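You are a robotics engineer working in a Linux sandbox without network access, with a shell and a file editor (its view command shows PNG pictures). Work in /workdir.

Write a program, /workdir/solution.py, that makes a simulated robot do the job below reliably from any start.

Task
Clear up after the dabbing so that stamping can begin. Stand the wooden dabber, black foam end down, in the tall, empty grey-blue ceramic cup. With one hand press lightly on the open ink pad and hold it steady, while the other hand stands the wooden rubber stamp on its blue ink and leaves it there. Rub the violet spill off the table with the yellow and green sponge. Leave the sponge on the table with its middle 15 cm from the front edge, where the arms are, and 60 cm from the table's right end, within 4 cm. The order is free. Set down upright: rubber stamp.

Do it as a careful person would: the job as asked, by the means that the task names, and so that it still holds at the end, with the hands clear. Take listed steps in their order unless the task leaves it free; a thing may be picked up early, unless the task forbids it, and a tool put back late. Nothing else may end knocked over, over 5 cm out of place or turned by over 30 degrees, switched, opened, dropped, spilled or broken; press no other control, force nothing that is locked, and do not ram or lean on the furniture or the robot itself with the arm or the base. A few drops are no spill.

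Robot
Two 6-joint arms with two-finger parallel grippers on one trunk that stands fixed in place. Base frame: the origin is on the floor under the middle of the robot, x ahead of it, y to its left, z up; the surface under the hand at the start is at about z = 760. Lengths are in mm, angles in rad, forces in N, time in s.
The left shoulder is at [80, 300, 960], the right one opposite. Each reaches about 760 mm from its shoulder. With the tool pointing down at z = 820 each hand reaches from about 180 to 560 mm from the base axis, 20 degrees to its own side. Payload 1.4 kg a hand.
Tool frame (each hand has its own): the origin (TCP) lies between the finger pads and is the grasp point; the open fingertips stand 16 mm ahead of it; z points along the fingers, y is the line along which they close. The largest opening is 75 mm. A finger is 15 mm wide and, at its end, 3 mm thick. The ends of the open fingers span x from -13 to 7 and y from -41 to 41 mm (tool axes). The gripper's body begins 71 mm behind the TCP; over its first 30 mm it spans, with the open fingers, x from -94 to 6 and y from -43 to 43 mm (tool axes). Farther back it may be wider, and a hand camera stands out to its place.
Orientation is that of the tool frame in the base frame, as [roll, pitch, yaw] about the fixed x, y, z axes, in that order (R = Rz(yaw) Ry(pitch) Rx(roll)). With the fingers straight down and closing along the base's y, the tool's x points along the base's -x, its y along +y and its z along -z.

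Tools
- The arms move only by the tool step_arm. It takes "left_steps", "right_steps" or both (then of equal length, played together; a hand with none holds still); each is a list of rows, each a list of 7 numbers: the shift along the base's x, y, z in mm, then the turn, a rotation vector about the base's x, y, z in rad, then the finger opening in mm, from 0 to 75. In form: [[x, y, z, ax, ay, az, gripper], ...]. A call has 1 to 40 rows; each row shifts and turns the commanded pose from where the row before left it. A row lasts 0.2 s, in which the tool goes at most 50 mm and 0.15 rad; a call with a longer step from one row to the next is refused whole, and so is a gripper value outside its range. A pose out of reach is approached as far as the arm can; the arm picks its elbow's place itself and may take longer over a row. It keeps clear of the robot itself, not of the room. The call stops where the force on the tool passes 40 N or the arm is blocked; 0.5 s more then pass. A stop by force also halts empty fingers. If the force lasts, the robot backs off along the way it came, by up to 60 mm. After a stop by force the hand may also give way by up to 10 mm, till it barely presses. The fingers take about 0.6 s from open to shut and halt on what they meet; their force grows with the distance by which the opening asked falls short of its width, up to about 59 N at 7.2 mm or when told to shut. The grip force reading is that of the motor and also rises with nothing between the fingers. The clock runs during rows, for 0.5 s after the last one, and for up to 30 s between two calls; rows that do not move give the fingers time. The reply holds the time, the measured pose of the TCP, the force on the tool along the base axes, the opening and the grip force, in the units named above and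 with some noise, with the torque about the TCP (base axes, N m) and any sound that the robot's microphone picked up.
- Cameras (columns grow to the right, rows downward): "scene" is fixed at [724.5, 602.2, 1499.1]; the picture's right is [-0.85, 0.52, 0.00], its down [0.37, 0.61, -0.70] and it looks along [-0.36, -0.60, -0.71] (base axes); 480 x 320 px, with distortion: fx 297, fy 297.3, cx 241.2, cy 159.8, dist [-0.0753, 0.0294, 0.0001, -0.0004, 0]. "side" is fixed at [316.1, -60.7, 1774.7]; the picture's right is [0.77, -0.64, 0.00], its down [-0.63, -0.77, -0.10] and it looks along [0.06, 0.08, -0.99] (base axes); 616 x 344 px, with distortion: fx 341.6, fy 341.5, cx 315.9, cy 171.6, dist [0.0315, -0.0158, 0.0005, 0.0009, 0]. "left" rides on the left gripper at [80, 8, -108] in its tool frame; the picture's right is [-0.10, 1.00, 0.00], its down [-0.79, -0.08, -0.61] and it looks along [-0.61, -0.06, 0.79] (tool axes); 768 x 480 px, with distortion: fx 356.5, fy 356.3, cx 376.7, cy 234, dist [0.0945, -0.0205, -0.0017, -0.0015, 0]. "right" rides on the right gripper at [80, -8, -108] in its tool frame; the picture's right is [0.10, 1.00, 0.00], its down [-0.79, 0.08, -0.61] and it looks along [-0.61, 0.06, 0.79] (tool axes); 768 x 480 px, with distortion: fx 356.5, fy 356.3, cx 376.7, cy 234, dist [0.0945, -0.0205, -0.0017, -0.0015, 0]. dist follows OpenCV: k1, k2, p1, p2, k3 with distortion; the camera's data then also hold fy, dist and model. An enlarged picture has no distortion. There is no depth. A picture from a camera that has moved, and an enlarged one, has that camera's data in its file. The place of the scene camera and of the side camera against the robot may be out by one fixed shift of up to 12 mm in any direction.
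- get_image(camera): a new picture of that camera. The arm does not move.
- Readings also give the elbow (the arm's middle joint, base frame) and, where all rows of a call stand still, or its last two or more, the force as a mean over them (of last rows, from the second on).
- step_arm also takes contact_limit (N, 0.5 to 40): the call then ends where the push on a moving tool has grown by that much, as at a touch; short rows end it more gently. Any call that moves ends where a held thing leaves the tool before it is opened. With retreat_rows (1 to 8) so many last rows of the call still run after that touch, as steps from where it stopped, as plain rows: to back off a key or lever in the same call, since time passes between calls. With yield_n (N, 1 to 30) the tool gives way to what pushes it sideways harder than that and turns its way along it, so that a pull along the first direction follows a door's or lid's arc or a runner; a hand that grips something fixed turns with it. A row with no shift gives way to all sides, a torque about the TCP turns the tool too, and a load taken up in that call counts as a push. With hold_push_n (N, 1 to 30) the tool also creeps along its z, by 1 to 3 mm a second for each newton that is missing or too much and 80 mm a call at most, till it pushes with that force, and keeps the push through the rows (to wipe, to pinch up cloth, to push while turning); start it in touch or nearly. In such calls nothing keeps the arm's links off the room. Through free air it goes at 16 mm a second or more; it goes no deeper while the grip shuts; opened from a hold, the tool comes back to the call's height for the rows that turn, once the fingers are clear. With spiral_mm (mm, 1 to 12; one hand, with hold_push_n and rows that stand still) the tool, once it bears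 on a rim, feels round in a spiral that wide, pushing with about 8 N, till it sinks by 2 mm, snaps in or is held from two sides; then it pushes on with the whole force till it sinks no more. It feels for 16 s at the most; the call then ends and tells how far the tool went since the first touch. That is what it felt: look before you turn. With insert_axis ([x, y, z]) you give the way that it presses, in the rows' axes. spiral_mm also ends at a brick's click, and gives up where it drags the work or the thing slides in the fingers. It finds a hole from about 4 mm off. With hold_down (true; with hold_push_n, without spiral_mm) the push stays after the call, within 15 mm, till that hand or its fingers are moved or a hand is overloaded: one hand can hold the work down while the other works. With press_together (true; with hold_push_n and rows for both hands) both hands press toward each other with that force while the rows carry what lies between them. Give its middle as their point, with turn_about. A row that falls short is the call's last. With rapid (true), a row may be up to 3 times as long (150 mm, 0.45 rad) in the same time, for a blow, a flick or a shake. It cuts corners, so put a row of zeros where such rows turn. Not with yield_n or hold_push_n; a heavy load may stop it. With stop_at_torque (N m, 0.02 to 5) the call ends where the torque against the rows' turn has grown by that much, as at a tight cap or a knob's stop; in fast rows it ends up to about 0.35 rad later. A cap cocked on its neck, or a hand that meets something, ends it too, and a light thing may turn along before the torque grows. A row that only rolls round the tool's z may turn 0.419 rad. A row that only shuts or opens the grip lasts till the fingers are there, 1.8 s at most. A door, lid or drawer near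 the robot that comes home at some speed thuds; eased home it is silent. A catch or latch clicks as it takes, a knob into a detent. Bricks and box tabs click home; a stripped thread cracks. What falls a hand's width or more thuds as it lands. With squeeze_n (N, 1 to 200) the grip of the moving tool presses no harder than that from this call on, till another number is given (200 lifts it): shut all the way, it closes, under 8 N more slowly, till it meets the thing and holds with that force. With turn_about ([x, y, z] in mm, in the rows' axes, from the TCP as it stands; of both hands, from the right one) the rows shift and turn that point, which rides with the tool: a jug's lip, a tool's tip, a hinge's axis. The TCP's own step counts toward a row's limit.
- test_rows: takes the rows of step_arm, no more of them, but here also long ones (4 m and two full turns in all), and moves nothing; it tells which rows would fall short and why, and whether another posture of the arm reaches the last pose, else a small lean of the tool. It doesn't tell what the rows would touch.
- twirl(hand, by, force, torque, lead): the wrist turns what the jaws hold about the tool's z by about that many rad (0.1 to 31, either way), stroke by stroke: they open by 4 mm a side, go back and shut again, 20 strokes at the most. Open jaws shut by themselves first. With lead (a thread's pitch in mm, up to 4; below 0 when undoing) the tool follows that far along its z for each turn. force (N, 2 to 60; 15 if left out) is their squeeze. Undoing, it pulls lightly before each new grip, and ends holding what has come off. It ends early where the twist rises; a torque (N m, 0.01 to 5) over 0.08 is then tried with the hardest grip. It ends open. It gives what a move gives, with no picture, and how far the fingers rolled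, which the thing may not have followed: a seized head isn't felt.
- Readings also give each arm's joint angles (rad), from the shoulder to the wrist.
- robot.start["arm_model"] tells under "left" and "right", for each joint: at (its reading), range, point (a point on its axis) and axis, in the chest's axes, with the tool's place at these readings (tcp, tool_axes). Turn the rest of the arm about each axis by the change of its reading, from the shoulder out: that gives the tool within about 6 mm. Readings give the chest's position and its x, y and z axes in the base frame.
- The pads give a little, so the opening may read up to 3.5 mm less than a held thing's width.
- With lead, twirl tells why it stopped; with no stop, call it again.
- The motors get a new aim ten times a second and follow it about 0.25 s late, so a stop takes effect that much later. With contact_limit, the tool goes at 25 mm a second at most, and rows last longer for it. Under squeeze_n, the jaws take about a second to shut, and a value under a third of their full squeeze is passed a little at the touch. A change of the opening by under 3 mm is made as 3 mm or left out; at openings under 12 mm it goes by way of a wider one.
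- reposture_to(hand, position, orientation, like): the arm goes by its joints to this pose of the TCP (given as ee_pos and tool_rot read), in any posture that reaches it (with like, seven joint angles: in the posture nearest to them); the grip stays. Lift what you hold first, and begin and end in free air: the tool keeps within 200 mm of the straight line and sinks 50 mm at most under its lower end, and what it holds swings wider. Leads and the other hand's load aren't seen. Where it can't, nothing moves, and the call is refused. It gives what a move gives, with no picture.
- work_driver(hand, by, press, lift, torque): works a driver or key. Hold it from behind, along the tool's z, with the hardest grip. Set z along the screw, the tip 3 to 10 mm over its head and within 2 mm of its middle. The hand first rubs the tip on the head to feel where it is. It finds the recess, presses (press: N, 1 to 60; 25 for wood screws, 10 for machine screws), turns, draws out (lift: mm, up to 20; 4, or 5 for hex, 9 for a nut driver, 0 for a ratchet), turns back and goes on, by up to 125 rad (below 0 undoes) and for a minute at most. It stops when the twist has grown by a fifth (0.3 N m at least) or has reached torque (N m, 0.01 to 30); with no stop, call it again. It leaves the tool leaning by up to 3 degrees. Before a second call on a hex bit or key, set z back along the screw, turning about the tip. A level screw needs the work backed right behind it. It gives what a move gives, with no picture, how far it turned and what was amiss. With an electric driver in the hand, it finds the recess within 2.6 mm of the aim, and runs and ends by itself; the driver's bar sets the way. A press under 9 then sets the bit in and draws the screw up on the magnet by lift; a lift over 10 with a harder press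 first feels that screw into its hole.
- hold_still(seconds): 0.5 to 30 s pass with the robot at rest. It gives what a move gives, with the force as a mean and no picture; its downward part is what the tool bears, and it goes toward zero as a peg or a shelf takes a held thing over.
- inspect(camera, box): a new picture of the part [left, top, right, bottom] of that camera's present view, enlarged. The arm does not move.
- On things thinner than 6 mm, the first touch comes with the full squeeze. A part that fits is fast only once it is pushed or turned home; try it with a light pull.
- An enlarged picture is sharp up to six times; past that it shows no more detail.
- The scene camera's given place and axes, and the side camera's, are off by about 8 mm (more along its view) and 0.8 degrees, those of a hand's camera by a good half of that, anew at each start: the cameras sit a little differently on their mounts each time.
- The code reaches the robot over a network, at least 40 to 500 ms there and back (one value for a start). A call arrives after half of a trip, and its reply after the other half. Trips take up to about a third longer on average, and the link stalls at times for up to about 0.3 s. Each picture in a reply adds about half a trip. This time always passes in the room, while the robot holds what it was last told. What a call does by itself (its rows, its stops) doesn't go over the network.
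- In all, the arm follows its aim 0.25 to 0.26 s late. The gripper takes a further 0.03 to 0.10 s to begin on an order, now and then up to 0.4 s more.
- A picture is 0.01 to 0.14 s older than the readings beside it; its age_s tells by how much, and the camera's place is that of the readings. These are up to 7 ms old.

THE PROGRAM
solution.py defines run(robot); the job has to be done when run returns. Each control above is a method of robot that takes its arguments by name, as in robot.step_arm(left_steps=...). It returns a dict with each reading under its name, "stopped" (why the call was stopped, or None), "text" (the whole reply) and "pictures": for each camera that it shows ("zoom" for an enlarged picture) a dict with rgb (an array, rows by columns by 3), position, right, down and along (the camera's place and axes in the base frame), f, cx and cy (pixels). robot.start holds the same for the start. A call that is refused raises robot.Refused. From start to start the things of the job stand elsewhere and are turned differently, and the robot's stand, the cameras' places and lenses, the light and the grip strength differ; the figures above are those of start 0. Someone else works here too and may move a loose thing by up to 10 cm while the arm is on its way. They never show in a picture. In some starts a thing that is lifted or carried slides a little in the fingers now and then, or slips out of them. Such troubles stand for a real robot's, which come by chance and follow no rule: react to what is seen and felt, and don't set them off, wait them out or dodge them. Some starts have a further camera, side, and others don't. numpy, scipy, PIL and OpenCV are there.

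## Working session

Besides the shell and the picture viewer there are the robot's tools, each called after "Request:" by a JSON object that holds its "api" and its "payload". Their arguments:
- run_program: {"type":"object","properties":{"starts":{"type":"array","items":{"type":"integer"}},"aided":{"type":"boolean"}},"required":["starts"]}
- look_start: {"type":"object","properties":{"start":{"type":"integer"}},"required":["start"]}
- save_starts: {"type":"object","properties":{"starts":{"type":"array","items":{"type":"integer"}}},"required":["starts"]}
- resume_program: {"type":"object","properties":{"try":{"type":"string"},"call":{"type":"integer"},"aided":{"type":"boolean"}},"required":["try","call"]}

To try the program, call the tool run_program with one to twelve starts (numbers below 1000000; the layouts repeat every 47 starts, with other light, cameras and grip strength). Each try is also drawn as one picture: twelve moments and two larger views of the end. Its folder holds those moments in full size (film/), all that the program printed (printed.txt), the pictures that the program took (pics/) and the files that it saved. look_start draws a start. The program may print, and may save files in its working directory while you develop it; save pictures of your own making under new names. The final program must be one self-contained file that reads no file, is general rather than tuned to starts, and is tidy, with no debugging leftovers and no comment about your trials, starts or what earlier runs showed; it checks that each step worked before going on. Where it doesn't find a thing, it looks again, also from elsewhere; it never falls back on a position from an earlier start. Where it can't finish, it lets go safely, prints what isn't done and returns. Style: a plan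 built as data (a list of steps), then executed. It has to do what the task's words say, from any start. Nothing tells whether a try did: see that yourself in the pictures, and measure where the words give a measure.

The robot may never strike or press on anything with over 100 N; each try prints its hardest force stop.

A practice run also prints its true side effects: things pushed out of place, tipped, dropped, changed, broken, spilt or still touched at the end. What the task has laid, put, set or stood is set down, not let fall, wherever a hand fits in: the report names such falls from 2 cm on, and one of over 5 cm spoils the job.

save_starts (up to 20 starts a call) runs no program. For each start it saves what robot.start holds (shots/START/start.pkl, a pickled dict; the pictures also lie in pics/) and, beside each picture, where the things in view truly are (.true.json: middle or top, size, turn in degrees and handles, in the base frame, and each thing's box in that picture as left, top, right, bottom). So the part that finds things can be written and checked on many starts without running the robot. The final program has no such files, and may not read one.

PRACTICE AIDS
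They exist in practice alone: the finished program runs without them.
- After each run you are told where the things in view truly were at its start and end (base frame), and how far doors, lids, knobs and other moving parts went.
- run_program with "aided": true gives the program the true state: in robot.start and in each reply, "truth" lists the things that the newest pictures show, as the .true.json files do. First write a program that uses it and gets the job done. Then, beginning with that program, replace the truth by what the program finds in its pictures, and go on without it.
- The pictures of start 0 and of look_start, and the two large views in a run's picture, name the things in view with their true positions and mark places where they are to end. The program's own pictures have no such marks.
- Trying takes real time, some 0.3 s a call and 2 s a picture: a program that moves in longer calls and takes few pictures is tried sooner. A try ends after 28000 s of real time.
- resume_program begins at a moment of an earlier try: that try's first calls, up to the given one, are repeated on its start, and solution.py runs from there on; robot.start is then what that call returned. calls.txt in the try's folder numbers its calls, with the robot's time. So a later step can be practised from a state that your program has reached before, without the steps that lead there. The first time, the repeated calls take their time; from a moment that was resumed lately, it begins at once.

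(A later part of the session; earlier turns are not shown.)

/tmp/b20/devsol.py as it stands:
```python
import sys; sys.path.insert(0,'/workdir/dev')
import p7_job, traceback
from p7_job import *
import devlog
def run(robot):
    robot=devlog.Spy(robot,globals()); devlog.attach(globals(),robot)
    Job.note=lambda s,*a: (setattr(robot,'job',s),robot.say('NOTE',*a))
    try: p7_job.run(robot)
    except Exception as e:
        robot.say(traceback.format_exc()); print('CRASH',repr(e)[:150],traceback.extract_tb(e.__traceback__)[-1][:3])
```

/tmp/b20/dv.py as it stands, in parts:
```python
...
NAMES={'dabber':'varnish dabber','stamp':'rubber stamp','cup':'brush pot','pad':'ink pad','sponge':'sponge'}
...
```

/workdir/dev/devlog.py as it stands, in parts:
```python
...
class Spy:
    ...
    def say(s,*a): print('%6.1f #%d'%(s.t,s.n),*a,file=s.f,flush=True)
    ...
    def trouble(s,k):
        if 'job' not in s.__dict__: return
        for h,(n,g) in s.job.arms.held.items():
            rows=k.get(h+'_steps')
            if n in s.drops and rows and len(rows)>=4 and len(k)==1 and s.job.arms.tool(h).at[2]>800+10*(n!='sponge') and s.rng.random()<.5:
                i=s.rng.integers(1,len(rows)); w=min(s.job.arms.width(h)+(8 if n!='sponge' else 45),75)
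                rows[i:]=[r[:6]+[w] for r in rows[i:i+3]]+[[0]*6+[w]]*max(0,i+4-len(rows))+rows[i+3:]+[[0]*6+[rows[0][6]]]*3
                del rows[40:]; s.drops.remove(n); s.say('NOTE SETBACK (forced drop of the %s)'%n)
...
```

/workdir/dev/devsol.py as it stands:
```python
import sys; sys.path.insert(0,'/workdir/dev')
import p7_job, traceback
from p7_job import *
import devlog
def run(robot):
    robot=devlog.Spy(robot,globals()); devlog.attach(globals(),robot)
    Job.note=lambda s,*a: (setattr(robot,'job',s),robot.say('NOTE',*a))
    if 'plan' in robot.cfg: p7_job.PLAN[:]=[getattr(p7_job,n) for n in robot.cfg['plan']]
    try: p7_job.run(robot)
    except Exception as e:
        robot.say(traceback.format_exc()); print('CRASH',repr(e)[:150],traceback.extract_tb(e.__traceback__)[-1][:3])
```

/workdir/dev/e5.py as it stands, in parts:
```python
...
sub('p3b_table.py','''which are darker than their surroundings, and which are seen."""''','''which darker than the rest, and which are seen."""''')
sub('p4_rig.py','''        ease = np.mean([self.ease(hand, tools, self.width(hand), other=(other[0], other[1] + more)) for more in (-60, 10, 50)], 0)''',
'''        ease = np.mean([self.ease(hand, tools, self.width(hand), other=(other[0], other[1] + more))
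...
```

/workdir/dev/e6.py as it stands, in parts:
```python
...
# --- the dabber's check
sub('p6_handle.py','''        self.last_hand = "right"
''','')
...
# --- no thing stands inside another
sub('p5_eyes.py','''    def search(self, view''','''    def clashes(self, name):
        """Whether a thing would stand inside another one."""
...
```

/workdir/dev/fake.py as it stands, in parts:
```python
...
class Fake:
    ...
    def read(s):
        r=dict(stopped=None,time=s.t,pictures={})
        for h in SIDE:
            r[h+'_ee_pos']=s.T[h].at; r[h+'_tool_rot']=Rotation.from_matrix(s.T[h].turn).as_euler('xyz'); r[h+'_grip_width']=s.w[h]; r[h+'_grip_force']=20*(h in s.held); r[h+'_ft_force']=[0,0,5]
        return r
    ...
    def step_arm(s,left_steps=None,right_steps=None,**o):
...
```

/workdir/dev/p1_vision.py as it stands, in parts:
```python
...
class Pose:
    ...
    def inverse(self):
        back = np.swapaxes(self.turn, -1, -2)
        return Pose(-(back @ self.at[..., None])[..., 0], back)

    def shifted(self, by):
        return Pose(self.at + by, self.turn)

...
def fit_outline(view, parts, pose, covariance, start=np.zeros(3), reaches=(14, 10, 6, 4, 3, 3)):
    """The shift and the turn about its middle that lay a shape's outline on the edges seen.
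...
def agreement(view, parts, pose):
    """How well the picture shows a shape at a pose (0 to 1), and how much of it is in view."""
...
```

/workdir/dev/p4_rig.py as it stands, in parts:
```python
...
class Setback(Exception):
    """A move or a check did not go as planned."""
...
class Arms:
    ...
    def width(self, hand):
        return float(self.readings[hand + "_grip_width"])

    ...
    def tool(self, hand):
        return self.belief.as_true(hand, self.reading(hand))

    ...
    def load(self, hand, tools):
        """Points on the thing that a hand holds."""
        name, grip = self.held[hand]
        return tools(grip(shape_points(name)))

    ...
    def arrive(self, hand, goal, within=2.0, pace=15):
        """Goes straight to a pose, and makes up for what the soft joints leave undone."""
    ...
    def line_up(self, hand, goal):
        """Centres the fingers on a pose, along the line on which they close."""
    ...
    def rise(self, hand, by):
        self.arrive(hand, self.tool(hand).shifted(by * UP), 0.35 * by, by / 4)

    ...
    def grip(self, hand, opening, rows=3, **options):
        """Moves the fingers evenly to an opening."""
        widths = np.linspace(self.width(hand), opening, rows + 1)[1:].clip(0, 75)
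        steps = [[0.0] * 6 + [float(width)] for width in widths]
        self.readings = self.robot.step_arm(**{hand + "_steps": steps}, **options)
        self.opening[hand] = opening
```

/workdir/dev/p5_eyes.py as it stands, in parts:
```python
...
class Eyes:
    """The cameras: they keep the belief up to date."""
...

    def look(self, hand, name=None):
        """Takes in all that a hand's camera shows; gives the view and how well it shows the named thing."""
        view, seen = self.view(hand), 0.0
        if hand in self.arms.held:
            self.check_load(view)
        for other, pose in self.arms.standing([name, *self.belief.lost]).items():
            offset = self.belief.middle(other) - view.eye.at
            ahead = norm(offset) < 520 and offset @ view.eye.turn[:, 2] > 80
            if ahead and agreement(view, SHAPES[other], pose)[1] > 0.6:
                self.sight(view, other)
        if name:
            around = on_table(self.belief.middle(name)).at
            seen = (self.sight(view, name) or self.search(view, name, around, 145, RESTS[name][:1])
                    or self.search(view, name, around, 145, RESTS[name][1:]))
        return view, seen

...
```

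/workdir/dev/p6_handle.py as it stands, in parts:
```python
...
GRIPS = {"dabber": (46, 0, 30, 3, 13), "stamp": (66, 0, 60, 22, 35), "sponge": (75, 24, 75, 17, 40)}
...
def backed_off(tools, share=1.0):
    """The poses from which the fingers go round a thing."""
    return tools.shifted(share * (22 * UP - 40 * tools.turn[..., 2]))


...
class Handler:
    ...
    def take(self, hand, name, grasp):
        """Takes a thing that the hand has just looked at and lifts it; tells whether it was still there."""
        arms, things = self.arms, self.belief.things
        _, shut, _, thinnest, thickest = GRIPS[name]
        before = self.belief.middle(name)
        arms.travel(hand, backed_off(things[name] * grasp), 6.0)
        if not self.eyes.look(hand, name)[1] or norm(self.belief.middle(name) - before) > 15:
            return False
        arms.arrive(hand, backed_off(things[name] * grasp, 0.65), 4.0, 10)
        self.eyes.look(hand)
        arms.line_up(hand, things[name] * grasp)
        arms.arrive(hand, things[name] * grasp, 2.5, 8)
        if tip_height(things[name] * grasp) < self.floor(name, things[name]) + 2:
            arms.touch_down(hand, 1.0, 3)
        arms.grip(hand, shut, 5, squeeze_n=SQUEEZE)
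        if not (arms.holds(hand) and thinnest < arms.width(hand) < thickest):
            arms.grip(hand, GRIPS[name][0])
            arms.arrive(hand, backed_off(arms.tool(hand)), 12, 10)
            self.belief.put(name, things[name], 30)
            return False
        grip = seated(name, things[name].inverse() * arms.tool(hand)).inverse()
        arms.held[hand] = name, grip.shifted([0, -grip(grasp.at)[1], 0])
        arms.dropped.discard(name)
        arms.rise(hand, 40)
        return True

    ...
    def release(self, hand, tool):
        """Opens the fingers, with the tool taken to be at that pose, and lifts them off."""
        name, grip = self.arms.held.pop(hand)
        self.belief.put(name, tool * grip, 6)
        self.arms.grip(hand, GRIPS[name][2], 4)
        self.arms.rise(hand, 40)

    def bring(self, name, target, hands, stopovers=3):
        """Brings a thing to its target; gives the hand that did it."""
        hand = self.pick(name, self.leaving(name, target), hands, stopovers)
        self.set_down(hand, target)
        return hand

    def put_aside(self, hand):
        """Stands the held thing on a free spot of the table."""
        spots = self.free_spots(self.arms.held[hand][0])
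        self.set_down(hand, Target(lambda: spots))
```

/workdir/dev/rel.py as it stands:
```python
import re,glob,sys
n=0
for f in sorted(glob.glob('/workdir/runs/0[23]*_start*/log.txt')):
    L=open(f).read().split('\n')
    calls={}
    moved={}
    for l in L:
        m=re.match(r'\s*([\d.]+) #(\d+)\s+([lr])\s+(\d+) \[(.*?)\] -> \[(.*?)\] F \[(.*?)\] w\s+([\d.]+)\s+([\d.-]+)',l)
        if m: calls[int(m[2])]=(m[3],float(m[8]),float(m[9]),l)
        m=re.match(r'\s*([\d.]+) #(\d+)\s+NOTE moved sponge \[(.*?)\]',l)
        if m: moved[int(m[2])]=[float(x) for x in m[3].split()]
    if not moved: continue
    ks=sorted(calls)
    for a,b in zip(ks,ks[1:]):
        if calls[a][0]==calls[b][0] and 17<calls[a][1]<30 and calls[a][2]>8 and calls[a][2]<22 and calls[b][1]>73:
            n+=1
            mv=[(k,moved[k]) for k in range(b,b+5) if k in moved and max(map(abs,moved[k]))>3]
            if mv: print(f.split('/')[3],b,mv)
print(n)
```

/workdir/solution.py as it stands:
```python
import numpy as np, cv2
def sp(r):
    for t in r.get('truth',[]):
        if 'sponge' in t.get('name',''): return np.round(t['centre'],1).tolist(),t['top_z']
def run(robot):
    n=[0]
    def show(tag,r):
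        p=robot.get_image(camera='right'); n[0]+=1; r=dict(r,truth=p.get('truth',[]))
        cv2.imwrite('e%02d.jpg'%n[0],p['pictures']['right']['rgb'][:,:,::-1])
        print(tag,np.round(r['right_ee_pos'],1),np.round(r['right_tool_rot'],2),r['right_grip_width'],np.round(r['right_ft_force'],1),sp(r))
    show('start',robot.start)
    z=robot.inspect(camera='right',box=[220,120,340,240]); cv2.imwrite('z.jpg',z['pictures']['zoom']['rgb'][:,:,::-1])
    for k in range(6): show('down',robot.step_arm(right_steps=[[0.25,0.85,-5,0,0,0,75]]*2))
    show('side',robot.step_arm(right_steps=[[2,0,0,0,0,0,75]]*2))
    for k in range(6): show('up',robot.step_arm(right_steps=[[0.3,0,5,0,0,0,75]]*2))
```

View /workdir/dev/v.png

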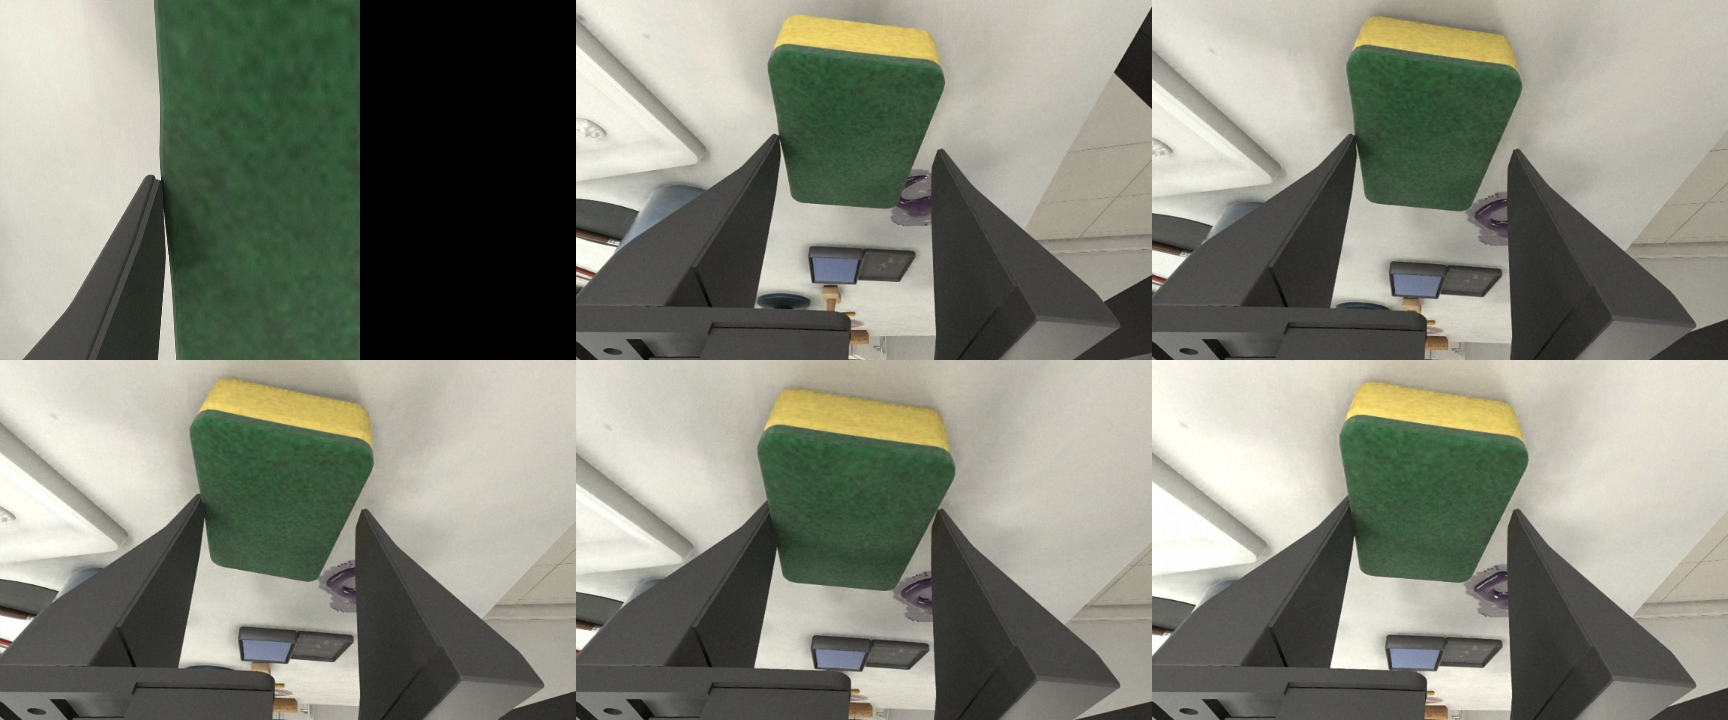

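```bash
cd /workdir/dev; grep -h "stopped in row" ../runs/0{3,4}*/log.txt | grep "\[0. 0. 0.\]" | cut -c1-200 | head; echo; grep -n "^def fit_outline" -A45 p*.py | cut -d- -f3- | head -80; grep -n "^def agreement" -A22 p*.py | cut -d- -f3-; python3 rel.py 2>&1 | tail -30 | cut -c1-200
```

```text
 110.1 #70   r 5 [0. 0. 0.] -> [ 511.  -232.8  787.8] F [-0.8 -0.2 -0.3] w 54.0 3.7 {'squeeze_n': 35} stopped in row 2 (right hand): the held thing left the tool; the commanded pose is now the measure
  51.2 #38   r 5 [0. 0. 0.] -> [ 380.5 -229.6  789.5] F [ 0.5 -0.6  0.7] w 26.2 15.4 {'squeeze_n': 35} stopped in row 5 (right hand): the held thing left the tool; the commanded pose is now the measur
  57.2 #39   r 5 [0. 0. 0.] -> [ 515.1 -230.1  791.6] F [-0.5  0.3  0.3] w 25.5 14.1 {'squeeze_n': 35} stopped in row 5 (right hand): the held thing left the tool; the commanded pose is now the measur
  79.6 #69   r 5 [0. 0. 0.] -> [ 443.1 -209.2  792.5] F [-1.2  1.3  1.8] w 25.5 14.8 {'squeeze_n': 35} stopped in row 5 (right hand): the held thing left the tool; the commanded pose is now the measur
  84.4 #67   r 5 [0. 0. 0.] -> [ 389.7 -275.8  780.6] F [-0.2 -1.5  0.2] w 53.7 5.2 {'squeeze_n': 35} stopped in row 2 (right hand): the held thing left the tool; the commanded pose is now the measure
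 100.0 #78   r 5 [0. 0. 0.] -> [ 389.6 -275.1  783.1] F [3.6 0.2 1.3] w 26.5 16.3 {'squeeze_n': 35} stopped in row 5 (right hand): the held thing left the tool; the commanded pose is now the measured 
  87.7 #67   r 5 [0. 0. 0.] -> [ 579.7 -197.5  797.3] F [-3.1  0.3  0.1] w 25.8 14.8 {'squeeze_n': 35} stopped in row 5 (right hand): the held thing left the tool; the commanded pose is now the measur
 388.1 #223   r 5 [0. 0. 0.] -> [ 528.8 -183.   796.5] F [-1.2 -0.4  1.3] w 26.2 13.8 {'squeeze_n': 35} stopped in row 5 (right hand): the held thing left the tool; the commanded pose is now the measu
  80.7 #67   r 5 [0. 0. 0.] -> [ 439.5 -280.   785.8] F [0.  0.3 0.7] w 55.9 3.6 {'squeeze_n': 35} stopped in row 2 (right hand): the held thing left the tool; the commanded pose is now the measured o
  94.1 #68   r 5 [0. 0. 0.] -> [ 391.9 -265.8  784.5] F [1.2 0.3 2. ] w 54.3 4.8 {'squeeze_n': 35} stopped in row 2 (right hand): the held thing left the tool; the commanded pose is now the measured o

p1_vision.py:279:def fit_outline(view, parts, pose, covariance, start=np.zeros(3), reaches=(14, 10, 6, 4, 3, 3)):
    """The shift and the turn about its middle that lay a shape's outline on the edges seen.

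    Takes the covariance of these six numbers; gives them, their new covariance and the fitted pose.
    """
    middle = pose(middle_of(parts))
    root = np.linalg.cholesky(covariance)
    numbers = np.linalg.solve(root, np.append(start, np.zeros(3)))
    weighted = np.zeros((1, 6))

    def placed(values):
        change = root @ values
        return pose.swung(change[3:], middle).shifted(change[:3])

    for reach in reaches:
        found = []
        for colour, own, normals in outline(view, parts, placed(numbers), 3.0):
            pixels = view.project(placed(numbers)(own))
            shift, clear = find_edges(view, colour, pixels, normals, reach)
            found.append((own, normals, pixels + shift[:, None] * normals, clear))
        if not found:
            break
        own, normals, edges, clear = (np.concatenate(x) for x in zip(*found))
        trust = clear * min(1.0, 40 / max(clear.sum(), 1))

        def errors(values):
            return ((view.project(placed(values)(own)) - edges) * normals).sum(1)

        for _ in range(2):
            now = errors(numbers)
            weight = np.sqrt(trust / (1 + (now / (0.3 * reach)) ** 2)) / (0.25 * reach)
            weighted = 100 * weight[:, None] * np.column_stack([errors(numbers + n) - now for n in np.eye(6) / 100])
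            numbers -= np.linalg.solve(weighted.T @ weighted + np.eye(6), weighted.T @ (weight * now) + numbers)
    return root @ numbers, root @ np.linalg.solve(weighted.T @ weighted + np.eye(6), root.T), placed(numbers)


def agreement(view, parts, pose):
    """How well the picture shows a shape at a pose (0 to 1), and how much of it is in view."""
    gap = np.clip(2.5 * view.scale(pose.at), 1.0, 3.0)
    scores, shown = {}, {}
    for colour, own, normals in outline(view, parts, pose, 2.0):
        pairs = view.project(pose(own))[:, None] + np.array([-gap, gap + 0.5])[:, None] * normals[:, None]
        inside, outside = view.sample(view.colour(colour), pairs).T
        seen = view.sample(view.open, pairs).min(1) > 0.99
        scores.setdefault(colour, []).extend(ramp(inside - outside, 0.05, 0.45)[seen])
        shown.setdefault(colour, []).extend(seen)
p1_vision.py:315:def agreement(view, parts, pose):
    """How well the picture shows a shape at a pose (0 to 1), and how much of it is in view."""
    gap = np.clip(2.5 * view.scale(pose.at), 1.0, 3.0)
    scores, shown = {}, {}
    for colour, own, normals in outline(view, parts, pose, 2.0):
        pairs = view.project(pose(own))[:, None] + np.array([-gap, gap + 0.5])[:, None] * normals[:, None]
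        inside, outside = view.sample(view.colour(colour), pairs).T
        seen = view.sample(view.open, pairs).min(1) > 0.99
        scores.setdefault(colour, []).extend(ramp(inside - outside, 0.05, 0.45)[seen])
        shown.setdefault(colour, []).extend(seen)
    means = [np.mean(scores[colour]) for colour in scores if np.mean(shown[colour]) > 0.3]
    if not means:
        return 0.0, 0.0
    return float(0.5 * np.mean(means) + 0.5 * np.min(means)), float(np.concatenate(list(shown.values())).mean())


def slide_shape(view, parts, pose, span):
    """Slides a shape over the picture by up to span pixels; gives the best overlap and its pose."""
    pixels = [view.project(pose(points)) for _, points in parts]
    every = np.vstack(pixels)
    shrink = max(1.0, np.ptp(every, axis=0).max() / 44)
    corner = every.min(0) - 4 * shrink
    size = np.ceil(np.ptp(every, axis=0) / shrink).astype(int) + 9
023_start22 153 [(153, [-1.0, 0.0, -4.0]), (154, [-4.0, 0.0, 0.0])]
024_start109 158 [(159, [-4.0, 0.0, 0.0])]
024_start109 238 [(239, [-4.0, -1.0, 0.0])]
025_start118 219 [(220, [-4.0, -1.0, 0.0])]
030_start140 127 [(128, [-4.0, 0.0, 0.0])]
032_start130 94 [(95, [-5.0, 0.0, 0.0])]
036_start135 69 [(70, [-4.0, 0.0, 0.0])]
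037_start300048 130 [(132, [18.0, 4.0, -2.0])]
037_start300048 207 [(209, [10.0, 2.0, 17.0]), (210, [-5.0, 15.0, 68.0]), (211, [-4.0, 2.0, -9.0])]
82
```

```bash
cd /workdir/dev; python3 - <<'EOF'
import re
def sub(f,a,b):
    s=open(f).read(); assert s.count(a)==1,(f,a,s.count(a)); open(f,'w').write(s.replace(a,b))
sub('p4_rig.py','''        """Moves the fingers evenly to an opening."""
        widths = np.linspace(self.width(hand), opening, rows + 1)[1:].clip(0, 75)
        steps = [[0.0] * 6 + [float(width)] for width in widths]
        self.readings = self.robot.step_arm(**{hand + "_steps": steps}, **options)
        self.opening[hand] = opening
''','''        """Moves the fingers evenly to an opening, and goes on after a false alarm of a lost load."""
        for _ in range(3):
            widths = np.linspace(self.width(hand), opening, rows + 1)[1:].clip(0, 75)
            steps = [[0.0] * 6 + [float(width)] for width in widths]
            self.readings = self.robot.step_arm(**{hand + "_steps": steps}, **options)
            if not self.readings["stopped"] or abs(self.width(hand) - opening) < 4:
                break
        self.opening[hand] = opening
''')
sub('p5_eyes.py','''    def look(self, hand, name=None):
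''','''    def caught(self, hand, name):
        """The pose of a thing that was let go of, if it has come up with the open fingers; else None."""
        view, parts, left = self.view(hand), SHAPES[name], self.belief.things[name]
        loose = np.diag([6, 6, 8, 0.1, 0.1, 0.1]) ** 2
        fits = [fit_outline(view, parts, left.shifted(up * UP), loose, reaches=(24, 16, 10, 6, 4, 3, 3))[2]
                for up in (0, 18, 36, 54)]
        score, pose = max(((agreement(view, parts, fit)[0], fit) for fit in fits), key=lambda item: item[0])
        self.last_caught = score, pose(MIDDLE[name]) - left(MIDDLE[name]), self.arms.tool(hand).at - left.at
        return pose if score > 0.5 and (pose(MIDDLE[name]) - left(MIDDLE[name]))[2] > 12 else None

    def look(self, hand, name=None):
''')
sub('p6_handle.py','''            arms.arrive(hand, backed_off(arms.tool(hand)), 12, 10)
            self.belief.put''','''            self.withdraw(hand, name)
            self.belief.put''')
sub('p6_handle.py','''        self.arms.grip(hand, GRIPS[name][2], 4)
        self.arms.rise(hand, 40)
''','''        self.arms.grip(hand, GRIPS[name][2], 4)
        self.withdraw(hand, name)

    def withdraw(self, hand, name):
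        """Lifts the open fingers off a thing; a sponge that catches on a fingertip is lowered again and eased off."""
        arms, low = self.arms, self.arms.tool(hand)
        if name != "sponge":
            return arms.rise(hand, 40)
        for _ in range(4):
            arms.arrive(hand, low.shifted(55 * UP), 8, 10)
            caught = self.eyes.caught(hand, name)
            if caught is None:
                return
            side = np.sign(arms.tool(hand).inverse()(caught(MIDDLE[name]))[1]) * low.turn[:, 1] * FLAT
            arms.arrive(hand, low, 3, 6)
            low = arms.tool(hand).shifted(9 * side)
            arms.line_up(hand, low)
            self.belief.put(name, self.belief.things[name].shifted(7 * side), 8)
        raise Setback("the sponge stays caught on a finger")
''')
EOF
cat devlog.py; cat build.py; cat exp_res.py
```

```text
# development only: logs what the program sees and does against the truth
import sys,time; sys.path.insert(0,'/workdir/dev')
import numpy as np, cv2
from dv import NAMES, truepose, draw
np.set_printoptions(linewidth=200,suppress=True,precision=1)
class Spy:
    def __init__(s,robot,G):
        s.robot=robot; s.start=robot.start; s.Refused=robot.Refused; s.truth={}; s.f=open('log.txt','w'); s.n=0; s.G=G; s.t=0; s.note(robot.start); s.k=0; s.stains=[]
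        s.cfg=eval(open('/workdir/dev/cfg.txt').read()); s.drops=list(s.cfg.get('drop',[])); s.rng=np.random.default_rng(int(abs(s.start['left_ee_pos'][0]*1e3+s.start['right_ee_pos'][1]*77))+s.cfg.get('seed',0))
        if s.cfg.get('noside'): s.start=dict(s.start,pictures={c:p for c,p in s.start['pictures'].items() if c!='side'})
    def say(s,*a): print('%6.1f #%d'%(s.t,s.n),*a,file=s.f,flush=True)
    def held(s): return [NAMES[n] for n,_ in s.job.arms.held.values()] if 'job' in s.__dict__ else []
    def note(s,r):
        s.t=r.get('time',s.t)
        for t in r.get('truth') or []:
            if 'centre' in t:
                o=s.truth.get(t['name']); s.truth[t['name']]=t
                if o and t['name'] in NAMES.values() and np.abs(np.array(o['centre'])-t['centre']).max()>1.5 and (t['name'] in('ink pad','brush pot') or t['name'] not in s.held()): s.say('NOTE moved',t['name'],np.array(t['centre'])-o['centre'],'to',np.array(t['centre']),'tilt',t.get('tilt'))
    def trouble(s,k):
        if 'job' not in s.__dict__: return
        for h,(n,g) in s.job.arms.held.items():
            rows=k.get(h+'_steps')
            if n in s.drops and rows and len(rows)>=4 and len(k)==1 and s.job.arms.tool(h).at[2]>800+10*(n!='sponge') and s.rng.random()<.5:
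                i=s.rng.integers(1,len(rows)); w=min(s.job.arms.width(h)+(8 if n!='sponge' else 45),75)
                rows[i:]=[r[:6]+[w] for r in rows[i:i+3]]+[[0]*6+[w]]*max(0,i+4-len(rows))+rows[i+3:]+[[0]*6+[rows[0][6]]]*3
                del rows[40:]; s.drops.remove(n); s.say('NOTE SETBACK (forced drop of the %s)'%n)
    def __getattr__(s,name):
        f=getattr(s.robot,name)
        def call(**k):
            if name=='step_arm': s.trouble(k)
            r=f(**k); s.n+=1; s.note(r)
            if name in('step_arm','hold_still'):
                for h in('left','right'):
                    if h+'_steps' in k or name=='hold_still':
                        R=np.array(k.get(h+'_steps',[[0]*7]))
                        s.say(' ',h[0],len(R),R[:,:3].sum(0),'->',np.array(r[h+'_ee_pos']),'F',np.array(r[h+'_ft_force']),'w',r[h+'_grip_width'],r[h+'_grip_force'],{a:b for a,b in k.items() if 'steps' not in a} or '',r['stopped'] or '', r['text'][-300:] if 'sound' in r['text'].lower() or 'hear' in r['text'].lower() else '')
            return r
        return call
def attach(G,spy):
    Eyes,Belief=G['Eyes'],G['Belief']; SH=G['SHAPES']
    sight=Belief.sight
    def sight2(s,view,name):
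        r=sight(s,view,name); o=''
        t=spy.truth.get(NAMES[name])
        if t: o='err %s tilt %s'%((s.middle(name)-t['centre']),t.get('tilt'))
        spy.say('    sight',view.camera,name,'OK' if r else 'NO',np.round(s.last[1:4],2).tolist(),s.last[4][:3],o); return r
    Belief.sight=sight2
    look=Eyes.look; recs=[]
    def picture(job,view,area,found):
        im=view.sample(view.rgb,view.project(area)); im[~found[2]]//=2; m=im.copy(); m[found[1]]=(255,160,0); m[found[0]]=(255,0,255)
        spy.stains=spy.stains+[cv2.resize(np.vstack([im,m])[:,:,::-1],None,fx=1.4,fy=1.4,interpolation=cv2.INTER_NEAREST)]; cv2.imwrite('stains.png',np.hstack(spy.stains))
    G['Job'].picture=picture
    def look2(s,hand,name=None):
        s.last_load=None; v,r=look(s,hand,name); im=v.rgb.copy(); im[v.open<.5]//=2
        for n,p in s.arms.standing().items():
            if (s.belief.middle(n)-v.eye.at)@v.eye.turn[:,2]>60: draw(v,SH[n],p,im)
        o=''
        if s.last_load and hand in s.arms.held:
            n,g=s.arms.held[hand]; draw(v,SH[n],s.last_load[1],im,(0,255,0)); p=s.arms.tool(hand)*g; t=spy.truth.get(NAMES[n])
            o='load %.2f at %s axis %s'%(s.last_load[0],g.at,g.turn[:,2]*100)+(' err %s'%(p(G['MIDDLE'][n])-t['centre']) if t else '')
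        spy.k+=1; cv2.putText(im,'%d %s %s %.2f'%(spy.k,hand,name,r),(5,470),0,1,(255,255,0),2); cv2.imwrite('look%02d.jpg'%spy.k,im[:,:,::-1])
        spy.say('look',spy.k,hand,name,'%.2f'%r,'cam',s.belief.error[hand][:3],np.degrees(s.belief.error[hand][6:]),o); return v,r
    Eyes.look=look2
# builds /workdir/solution.py from the p*.py sources
import re, ast, sys
parts='p1_vision p2_arm p3_find p3b_table p4_rig p5_eyes p6_handle p7_job'.split()
HEAD='''"""Clears up after the dabbing: dabber into the cup, spill rubbed off, stamp onto the held pad, sponge to its place.

The job is the list PLAN at the end of this file: each step has its actions, a check and a number of tries.
The things are found by fitting their known shapes to the pictures. A Kalman filter weighs all sightings and
also learns how far the cameras and the soft arms are off. Lengths are in mm, in the robot's base frame.
"""

'''
out=[]
for p in parts:
    s=open('/workdir/dev/%s.py'%p).read()
    s=re.sub(r'^from p\w+ import \*\n+','',s)
    s=re.sub(r'    def (note|picture)\(self, \*what\):\n        pass\n\n','',s)
    s='\n'.join(l for l in s.split('\n') if not re.match(r'\s*((self|job)\.(note|picture)\(|self\.(last|last_load|eased) = )',l))
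    out.append(s.strip('\n'))
text=HEAD+'\n\n\n'.join(out)+'\n'
tree=ast.parse(text)
dest=sys.argv[1] if len(sys.argv)>1 else '/workdir/solution.py'
open(dest,'w').write(text)
# unused names
names=[n.id for n in ast.walk(tree) if isinstance(n,ast.Name) and isinstance(n.ctx,ast.Load)]+[n.attr for n in ast.walk(tree) if isinstance(n,ast.Attribute) and isinstance(n.ctx,ast.Load)]
for n in ast.walk(tree):
    if isinstance(n,(ast.FunctionDef,ast.ClassDef)) and n.name not in names and not n.name.startswith('__') and n.name!='run': print('unused def',n.name)
    if isinstance(n,ast.Attribute) and isinstance(n.ctx,ast.Store) and n.attr not in names: print('unused attr',n.attr,n.lineno)
    if isinstance(n,(ast.Import,ast.ImportFrom)):
        for a in n.names:
            if (a.asname or a.name) not in names: print('unused import',a.name)
    if isinstance(n,ast.FunctionDef):
        loads={m.id for m in ast.walk(n) if isinstance(m,ast.Name) and isinstance(m.ctx,ast.Load)}
        for m in ast.walk(n):
            if isinstance(m,ast.Name) and isinstance(m.ctx,ast.Store) and m.id not in loads and m.id!='_': print('unused local',n.name,m.id,m.lineno)
        for a in n.args.args:
            if a.arg not in loads and a.arg!='self': print('unused arg',n.name,a.arg)
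for n in tree.body:
    if isinstance(n,ast.Assign):
        for m in ast.walk(n):
            if isinstance(m,ast.Name) and isinstance(m.ctx,ast.Store) and m.id not in names and m.id!='_': print('unused global',m.id)
L=text.split('\n')
print(len(L),'lines; longer than 120:',[(i+1,len(l)) for i,l in enumerate(L) if len(l)>120])
import sys; sys.path.insert(0,'/workdir/dev')
import p7_job, traceback
from p7_job import *
import devlog
class Pre:
    def __init__(s,robot):
        s.r=robot; s.Refused=robot.Refused
        st=robot.step_arm(left_steps=[[0]*6+[75]]*5,right_steps=[[0]*6+[75]]*5); pics={}
        for c in('left','right','scene','side'):
            try: pics[c]=robot.get_image(camera=c)['pictures'][c]
            except robot.Refused: pass
        s.start=dict(st,pictures=pics)
    def __getattr__(s,n): return getattr(s.r,n)
def run(robot):
    robot=devlog.Spy(Pre(robot),globals()); devlog.attach(globals(),robot)
    Job.note=lambda s,*a: (setattr(robot,'job',s),robot.say('NOTE',*a))
    def look(job):
        job.eyes.survey(['cup','pad','sponge'],scan=False)
        job.belief.lose('stamp',job.belief.things['pad']); job.eyes.survey(['stamp'],scan=False)
        job.arms.front=Pose([288,0,760],np.eye(3)); job.spill=[1]
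    p7_job.PLAN[:]=[Step('look',[look],Job.all_found,1),STAMP]
    try: p7_job.run(robot)
    except Exception as e:
        robot.say(traceback.format_exc()); print('CRASH',repr(e)[:150],traceback.extract_tb(e.__traceback__)[-1][:3])
```

```bash
cd /workdir/dev; python3 - <<'EOF'
def sub(f,a,b):
    s=open(f).read(); assert s.count(a)==1,(f,a,s.count(a)); open(f,'w').write(s.replace(a,b))
sub('build.py','(last|last_load|eased)','(last|last_load|last_caught|eased)')
sub('devlog.py','''    def trouble(s,k):
        if 'job' not in s.__dict__: return
''','''    def trouble(s,k):
        if 'job' not in s.__dict__: return
        if s.__dict__.get('snag') is not None:
            rows=k.get('left_steps') or k.get('right_steps')
            for r in rows[:2]: r[0]+=s.snag[0]/2; r[1]+=s.snag[1]/2
            s.snag=None
''')
open('devlog.py','a').write('''    caught=Eyes.caught; withdraw=G['Handler'].withdraw
    def caught2(s,hand,name):
        r=caught(s,hand,name); t=spy.truth.get(NAMES[name]); spy.say('NOTE caught',r is not None,*s.last_caught,'true z',t and t['centre'][2]); return r
    Eyes.caught=caught2
    def withdraw2(s,hand,name):
        if name=='sponge' and spy.cfg.get('snag'):
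            y=s.arms.tool(hand).turn[:,1]; spy.snag=y*spy.cfg['snag']*spy.rng.choice([-1,1]); spy.say('NOTE forced drift',spy.snag)
        return withdraw(s,hand,name)
    G['Handler'].withdraw=withdraw2
''')
EOF
echo "dict(snag=11,plan=['LOOK','CORNER','SPONGE'])" > cfg.txt; cp devsol.py ../solution.py; python3 build.py /tmp/x.py
```

```text
2084 lines; longer than 120: []
```

Request:
{"api": "run_program", "payload": {"starts": [300075,300048,300071,300073,300076,300077], "aided": true}}

```text
start 300075: the program ran to its end; ended at 63 s after 45 calls; force stops 0; side effects: none; picture: runs/046_start300075/film.png
truly, at the start (base frame, mm): varnish dabber middle [422.0, 251.0, 810.0], turned -128.0 degrees; brush pot middle [626.0, -92.0, 807.0], turned -6.0 degrees; rubber stamp middle [579.0, 226.0, 799.0], turned -101.0 degrees; ink pad middle [498.0, 101.0, 768.0], turned 72.0 degrees; ink pad top [533.0, 90.0, 774.0], turned 72.0 degrees; sponge middle [440.0, -193.0, 776.0]; craft table top [688.0, -50.0, 760.0], turned -90.0 degrees; yellow wide brush middle [660.0, 409.0, 765.0], turned 3.0 degrees; turntable plate middle [700.0, 280.0, 801.0], turned to -0.0 degrees (shut 0.0, open 360.0); paint rag middle [637.0, -466.0, 761.0], its own corners [[556.0, -399.0, 761.0], [575.0, -546.0, 763.0], [717.0, -531.0, 767.0], [704.0, -386.0, 762.0]], 100% lying open; paint palette middle [694.0, -247.0, 765.0], turned -89.0 degrees; painting turntable middle [700.0, 280.0, 776.0], turned -90.0 degrees; old silver disc middle [640.0, 530.0, 761.0], turned -78.0 degrees; yellow wide brush bristles middle [753.0, 414.0, 766.0], turned to 0.3 degrees (shut 0.0, open 65.0); rinse jar middle [770.0, -415.0, 805.0], turned -90.0 degrees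; half-painted disc middle [746.0, -69.0, 761.0], turned 12.0 degrees
truly, at the end (base frame, mm): varnish dabber middle [422.0, 251.0, 810.0], turned -128.0 degrees; brush pot middle [626.0, -92.0, 807.0], turned -6.0 degrees; rubber stamp middle [579.0, 226.0, 799.0], turned -101.0 degrees; ink pad middle [498.0, 101.0, 768.0], turned 72.0 degrees; ink pad top [533.0, 90.0, 774.0], turned 72.0 degrees; sponge middle [441.0, -253.0, 776.0]; craft table top [688.0, -50.0, 760.0], turned -90.0 degrees; paint rag middle [637.0, -466.0, 761.0], its own corners [[556.0, -399.0, 761.0], [575.0, -546.0, 763.0], [717.0, -531.0, 767.0], [704.0, -386.0, 762.0]], 100% lying open
truly, parts that move: turntable plate turns from 0 (shut) to 360 (open) degrees: -0 at the start, -0 to -0 on the way, -0 at the end; yellow wide brush bristles turns from 0 (shut) to 65 (open) degrees: 0.3 at the start, 0.3 to 0.3 on the way, 0.3 at the end; brown flat brush bristles turns from 0 (shut) to 65 (open) degrees: 0.2 at the start, 0.2 to 0.2 on the way, 0.2 at the end; blue round brush bristles turns from 0 (shut) to 65 (open) degrees: 0.3 at the start, 0.3 to 0.3 on the way, 0.3 at the end

start 300048: the program ran to its end; ended at 72 s after 45 calls; force stops 0; side effects: none; picture: runs/046_start300048/film.png
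truly, at the start (base frame, mm): varnish dabber middle [439.0, 257.0, 810.0], turned -12.0 degrees; brush pot middle [576.0, -99.0, 807.0], turned 2.0 degrees; rubber stamp middle [593.0, 351.0, 799.0], turned 142.0 degrees; ink pad middle [640.0, 63.0, 768.0], turned 167.0 degrees; ink pad top [648.0, 98.0, 774.0], turned 167.0 degrees; sponge middle [442.0, -217.0, 776.0]; craft table top [738.0, -50.0, 760.0], turned -90.0 degrees; paint rag middle [687.0, -466.0, 761.0], its own corners [[606.0, -399.0, 761.0], [625.0, -546.0, 763.0], [767.0, -531.0, 767.0], [754.0, -386.0, 762.0]], 100% lying open; yellow wide brush middle [710.0, 409.0, 765.0], turned 3.0 degrees; turntable plate middle [750.0, 280.0, 801.0], turned to -0.0 degrees (shut 0.0, open 360.0); paint palette middle [744.0, -247.0, 765.0], turned -89.0 degrees; painting turntable middle [750.0, 280.0, 776.0], turned -90.0 degrees; old silver disc middle [690.0, 530.0, 761.0], turned -78.0 degrees; yellow wide brush bristles middle [803.0, 414.0, 766.0], turned to 0.3 degrees (shut 0.0, open 65.0); rinse jar middle [820.0, -415.0, 805.0], turned -90.0 degrees
truly, at the end (base frame, mm): varnish dabber middle [439.0, 257.0, 810.0], turned -12.0 degrees; brush pot middle [576.0, -99.0, 807.0], turned 2.0 degrees; rubber stamp middle [593.0, 351.0, 799.0], turned 142.0 degrees; ink pad middle [640.0, 63.0, 768.0], turned 167.0 degrees; ink pad top [648.0, 98.0, 774.0], turned 167.0 degrees; sponge middle [496.0, -261.0, 776.0]; craft table top [738.0, -50.0, 760.0], turned -90.0 degrees
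truly, parts that move: turntable plate turns from 0 (shut) to 360 (open) degrees: -0 at the start, -0 to -0 on the way, -0 at the end; yellow wide brush bristles turns from 0 (shut) to 65 (open) degrees: 0.3 at the start, 0.3 to 0.3 on the way, 0.3 at the end; brown flat brush bristles turns from 0 (shut) to 65 (open) degrees: 0.2 at the start, 0.2 to 0.2 on the way, 0.2 at the end

start 300071: the program ran to its end; ended at 149 s after 102 calls; force stops 0; side effects: none; picture: runs/046_start300071/film.png
truly, at the start (base frame, mm): varnish dabber middle [443.0, 26.0, 810.0], turned 26.0 degrees; brush pot middle [507.0, -84.0, 807.0], turned 160.0 degrees; rubber stamp middle [418.0, 167.0, 799.0], turned -119.0 degrees; ink pad middle [634.0, 105.0, 768.0], turned 32.0 degrees; ink pad top [653.0, 74.0, 774.0], turned 32.0 degrees; sponge middle [488.0, -270.0, 776.0]; craft table top [688.0, -50.0, 760.0], turned -90.0 degrees; yellow wide brush middle [660.0, 409.0, 765.0], turned 3.0 degrees; turntable plate middle [700.0, 280.0, 801.0], turned to -0.0 degrees (shut 0.0, open 360.0); paint rag middle [637.0, -466.0, 761.0], its own corners [[556.0, -399.0, 761.0], [575.0, -546.0, 763.0], [717.0, -531.0, 767.0], [704.0, -386.0, 762.0]], 100% lying open; painting turntable middle [700.0, 280.0, 776.0], turned -90.0 degrees; paint palette middle [694.0, -247.0, 765.0], turned -89.0 degrees; old silver disc middle [640.0, 530.0, 761.0], turned -78.0 degrees; yellow wide brush bristles middle [753.0, 414.0, 766.0], turned to 0.3 degrees (shut 0.0, open 65.0); rinse jar middle [770.0, -415.0, 805.0], turned -90.0 degrees; half-painted disc middle [746.0, -69.0, 761.0], turned 12.0 degrees
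truly, at the end (base frame, mm): varnish dabber middle [443.0, 26.0, 810.0], turned 26.0 degrees; brush pot middle [507.0, -84.0, 807.0], turned 160.0 degrees; rubber stamp middle [418.0, 167.0, 799.0], turned -119.0 degrees; ink pad middle [634.0, 105.0, 768.0], turned 32.0 degrees; ink pad top [653.0, 74.0, 774.0], turned 32.0 degrees; sponge middle [432.0, -254.0, 776.0]; craft table top [688.0, -50.0, 760.0], turned -90.0 degrees; paint rag middle [637.0, -466.0, 761.0], its own corners [[556.0, -399.0, 761.0], [575.0, -546.0, 763.0], [717.0, -531.0, 767.0], [704.0, -386.0, 762.0]], 100% lying open
truly, parts that move: turntable plate turns from 0 (shut) to 360 (open) degrees: -0 at the start, -0 to -0 on the way, -0 at the end; yellow wide brush bristles turns from 0 (shut) to 65 (open) degrees: 0.3 at the start, 0.3 to 0.3 on the way, 0.3 at the end; brown flat brush bristles turns from 0 (shut) to 65 (open) degrees: 0.2 at the start, 0.2 to 0.2 on the way, 0.2 at the end
leave the sponge at its place: the right hand does not get to its place

start 300073: the program ran to its end; ended at 62 s after 49 calls; force stops 0; side effects: none; picture: runs/046_start300073/film.png
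truly, at the start (base frame, mm): varnish dabber middle [508.0, 78.0, 810.0], turned -71.0 degrees; brush pot middle [685.0, -49.0, 807.0], turned -65.0 degrees; rubber stamp middle [470.0, 190.0, 799.0], turned 55.0 degrees; ink pad middle [610.0, 225.0, 768.0], turned -99.0 degrees; ink pad top [574.0, 231.0, 774.0], turned -99.0 degrees; sponge middle [556.0, -210.0, 776.0]; craft table top [788.0, -50.0, 760.0], turned -90.0 degrees; paint rag middle [737.0, -466.0, 761.0], its own corners [[656.0, -399.0, 761.0], [675.0, -546.0, 763.0], [817.0, -531.0, 767.0], [804.0, -386.0, 762.0]], 100% lying open; yellow wide brush middle [760.0, 409.0, 765.0], turned 3.0 degrees; turntable plate middle [800.0, 280.0, 801.0], turned to -0.0 degrees (shut 0.0, open 360.0); paint palette middle [794.0, -247.0, 765.0], turned -89.0 degrees; painting turntable middle [800.0, 280.0, 776.0], turned -90.0 degrees; old silver disc middle [740.0, 530.0, 761.0], turned -78.0 degrees
truly, at the end (base frame, mm): varnish dabber middle [508.0, 78.0, 810.0], turned -71.0 degrees; brush pot middle [685.0, -49.0, 807.0], turned -65.0 degrees; rubber stamp middle [470.0, 190.0, 799.0], turned 55.0 degrees; ink pad middle [610.0, 225.0, 768.0], turned -99.0 degrees; ink pad top [574.0, 231.0, 774.0], turned -99.0 degrees; sponge middle [542.0, -267.0, 776.0]; craft table top [788.0, -50.0, 760.0], turned -90.0 degrees
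truly, parts that move: turntable plate turns from 0 (shut) to 360 (open) degrees: -0 at the start, -0 to -0 on the way, -0 at the end; brown flat brush bristles turns from 0 (shut) to 65 (open) degrees: 0.2 at the start, 0.2 to 0.2 on the way, 0.2 at the end

start 300076: the program ran to its end; ended at 58 s after 47 calls; force stops 0; side effects: none; picture: runs/046_start300076/film.png
truly, at the start (base frame, mm): varnish dabber middle [469.0, 172.0, 810.0], turned -59.0 degrees; brush pot middle [669.0, 63.0, 807.0], turned -93.0 degrees; rubber stamp middle [407.0, 318.0, 799.0], turned 120.0 degrees; ink pad middle [642.0, 187.0, 768.0], turned 80.0 degrees; ink pad top [678.0, 181.0, 774.0], turned 80.0 degrees; sponge middle [519.0, -115.0, 776.0]; craft table top [738.0, 0.0, 760.0], turned -90.0 degrees; paint rag middle [687.0, -416.0, 761.0], its own corners [[606.0, -349.0, 761.0], [625.0, -496.0, 763.0], [767.0, -481.0, 767.0], [754.0, -336.0, 762.0]], 100% lying open; turntable plate middle [750.0, 330.0, 801.0], turned to -0.0 degrees (shut 0.0, open 360.0); painting turntable middle [750.0, 330.0, 776.0], turned -90.0 degrees; yellow wide brush middle [710.0, 459.0, 765.0], turned 3.0 degrees; paint palette middle [744.0, -197.0, 765.0], turned -89.0 degrees; old silver disc middle [690.0, 580.0, 761.0], turned -78.0 degrees; rinse jar middle [820.0, -365.0, 805.0], turned -90.0 degrees
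truly, at the end (base frame, mm): varnish dabber middle [469.0, 172.0, 810.0], turned -59.0 degrees; brush pot middle [669.0, 63.0, 807.0], turned -93.0 degrees; rubber stamp middle [407.0, 318.0, 799.0], turned 120.0 degrees; ink pad middle [642.0, 187.0, 768.0], turned 80.0 degrees; ink pad top [678.0, 181.0, 774.0], turned 80.0 degrees; sponge middle [486.0, -207.0, 776.0]; craft table top [738.0, 0.0, 760.0], turned -90.0 degrees
truly, parts that move: turntable plate turns from 0 (shut) to 360 (open) degrees: -0 at the start, -0 to -0 on the way, -0 at the end; brown flat brush bristles turns from 0 (shut) to 65 (open) degrees: 0.2 at the start, 0.2 to 0.2 on the way, 0.2 at the end

start 300077: the program ran to its end; ended at 48 s after 46 calls; force stops 0; side effects: none; picture: runs/046_start300077/film.png
truly, at the start (base frame, mm): varnish dabber middle [435.0, 85.0, 810.0], turned 173.0 degrees; brush pot middle [620.0, -2.0, 807.0], turned 8.0 degrees; rubber stamp middle [447.0, 164.0, 799.0], turned -52.0 degrees; ink pad middle [602.0, 140.0, 768.0], turned -167.0 degrees; ink pad top [594.0, 175.0, 774.0], turned -167.0 degrees; sponge middle [520.0, -267.0, 776.0]; craft table top [738.0, -100.0, 760.0], turned -90.0 degrees; yellow wide brush middle [710.0, 359.0, 765.0], turned 3.0 degrees; old silver disc middle [690.0, 480.0, 761.0], turned -78.0 degrees; paint palette middle [744.0, -297.0, 765.0], turned -89.0 degrees; turntable plate middle [750.0, 230.0, 801.0], turned to -0.0 degrees (shut 0.0, open 360.0); painting turntable middle [750.0, 230.0, 776.0], turned -90.0 degrees; paint rag middle [687.0, -516.0, 761.0], its own corners [[606.0, -449.0, 761.0], [625.0, -596.0, 763.0], [767.0, -581.0, 767.0], [754.0, -436.0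, 762.0]], 100% lying open; yellow wide brush bristles middle [803.0, 364.0, 766.0], turned to 0.3 degrees (shut 0.0, open 65.0); sanding block middle [700.0, 610.0, 775.0], turned -5.0 degrees
truly, at the end (base frame, mm): varnish dabber middle [435.0, 85.0, 810.0], turned 173.0 degrees; brush pot middle [620.0, -2.0, 807.0], turned 8.0 degrees; rubber stamp middle [447.0, 164.0, 799.0], turned -52.0 degrees; ink pad middle [602.0, 140.0, 768.0], turned -167.0 degrees; ink pad top [594.0, 175.0, 774.0], turned -167.0 degrees; sponge middle [488.0, -315.0, 776.0]; craft table top [738.0, -100.0, 760.0], turned -90.0 degrees
truly, parts that move: turntable plate turns from 0 (shut) to 360 (open) degrees: -0 at the start, -0 to -0 on the way, -0 at the end; yellow wide brush bristles turns from 0 (shut) to 65 (open) degrees: 0.3 at the start, 0.3 to 0.3 on the way, 0.3 at the end; brown flat brush bristles turns from 0 (shut) to 65 (open) degrees: 0.2 at the start, 0.2 to 0.2 on the way, 0.2 at the end
```

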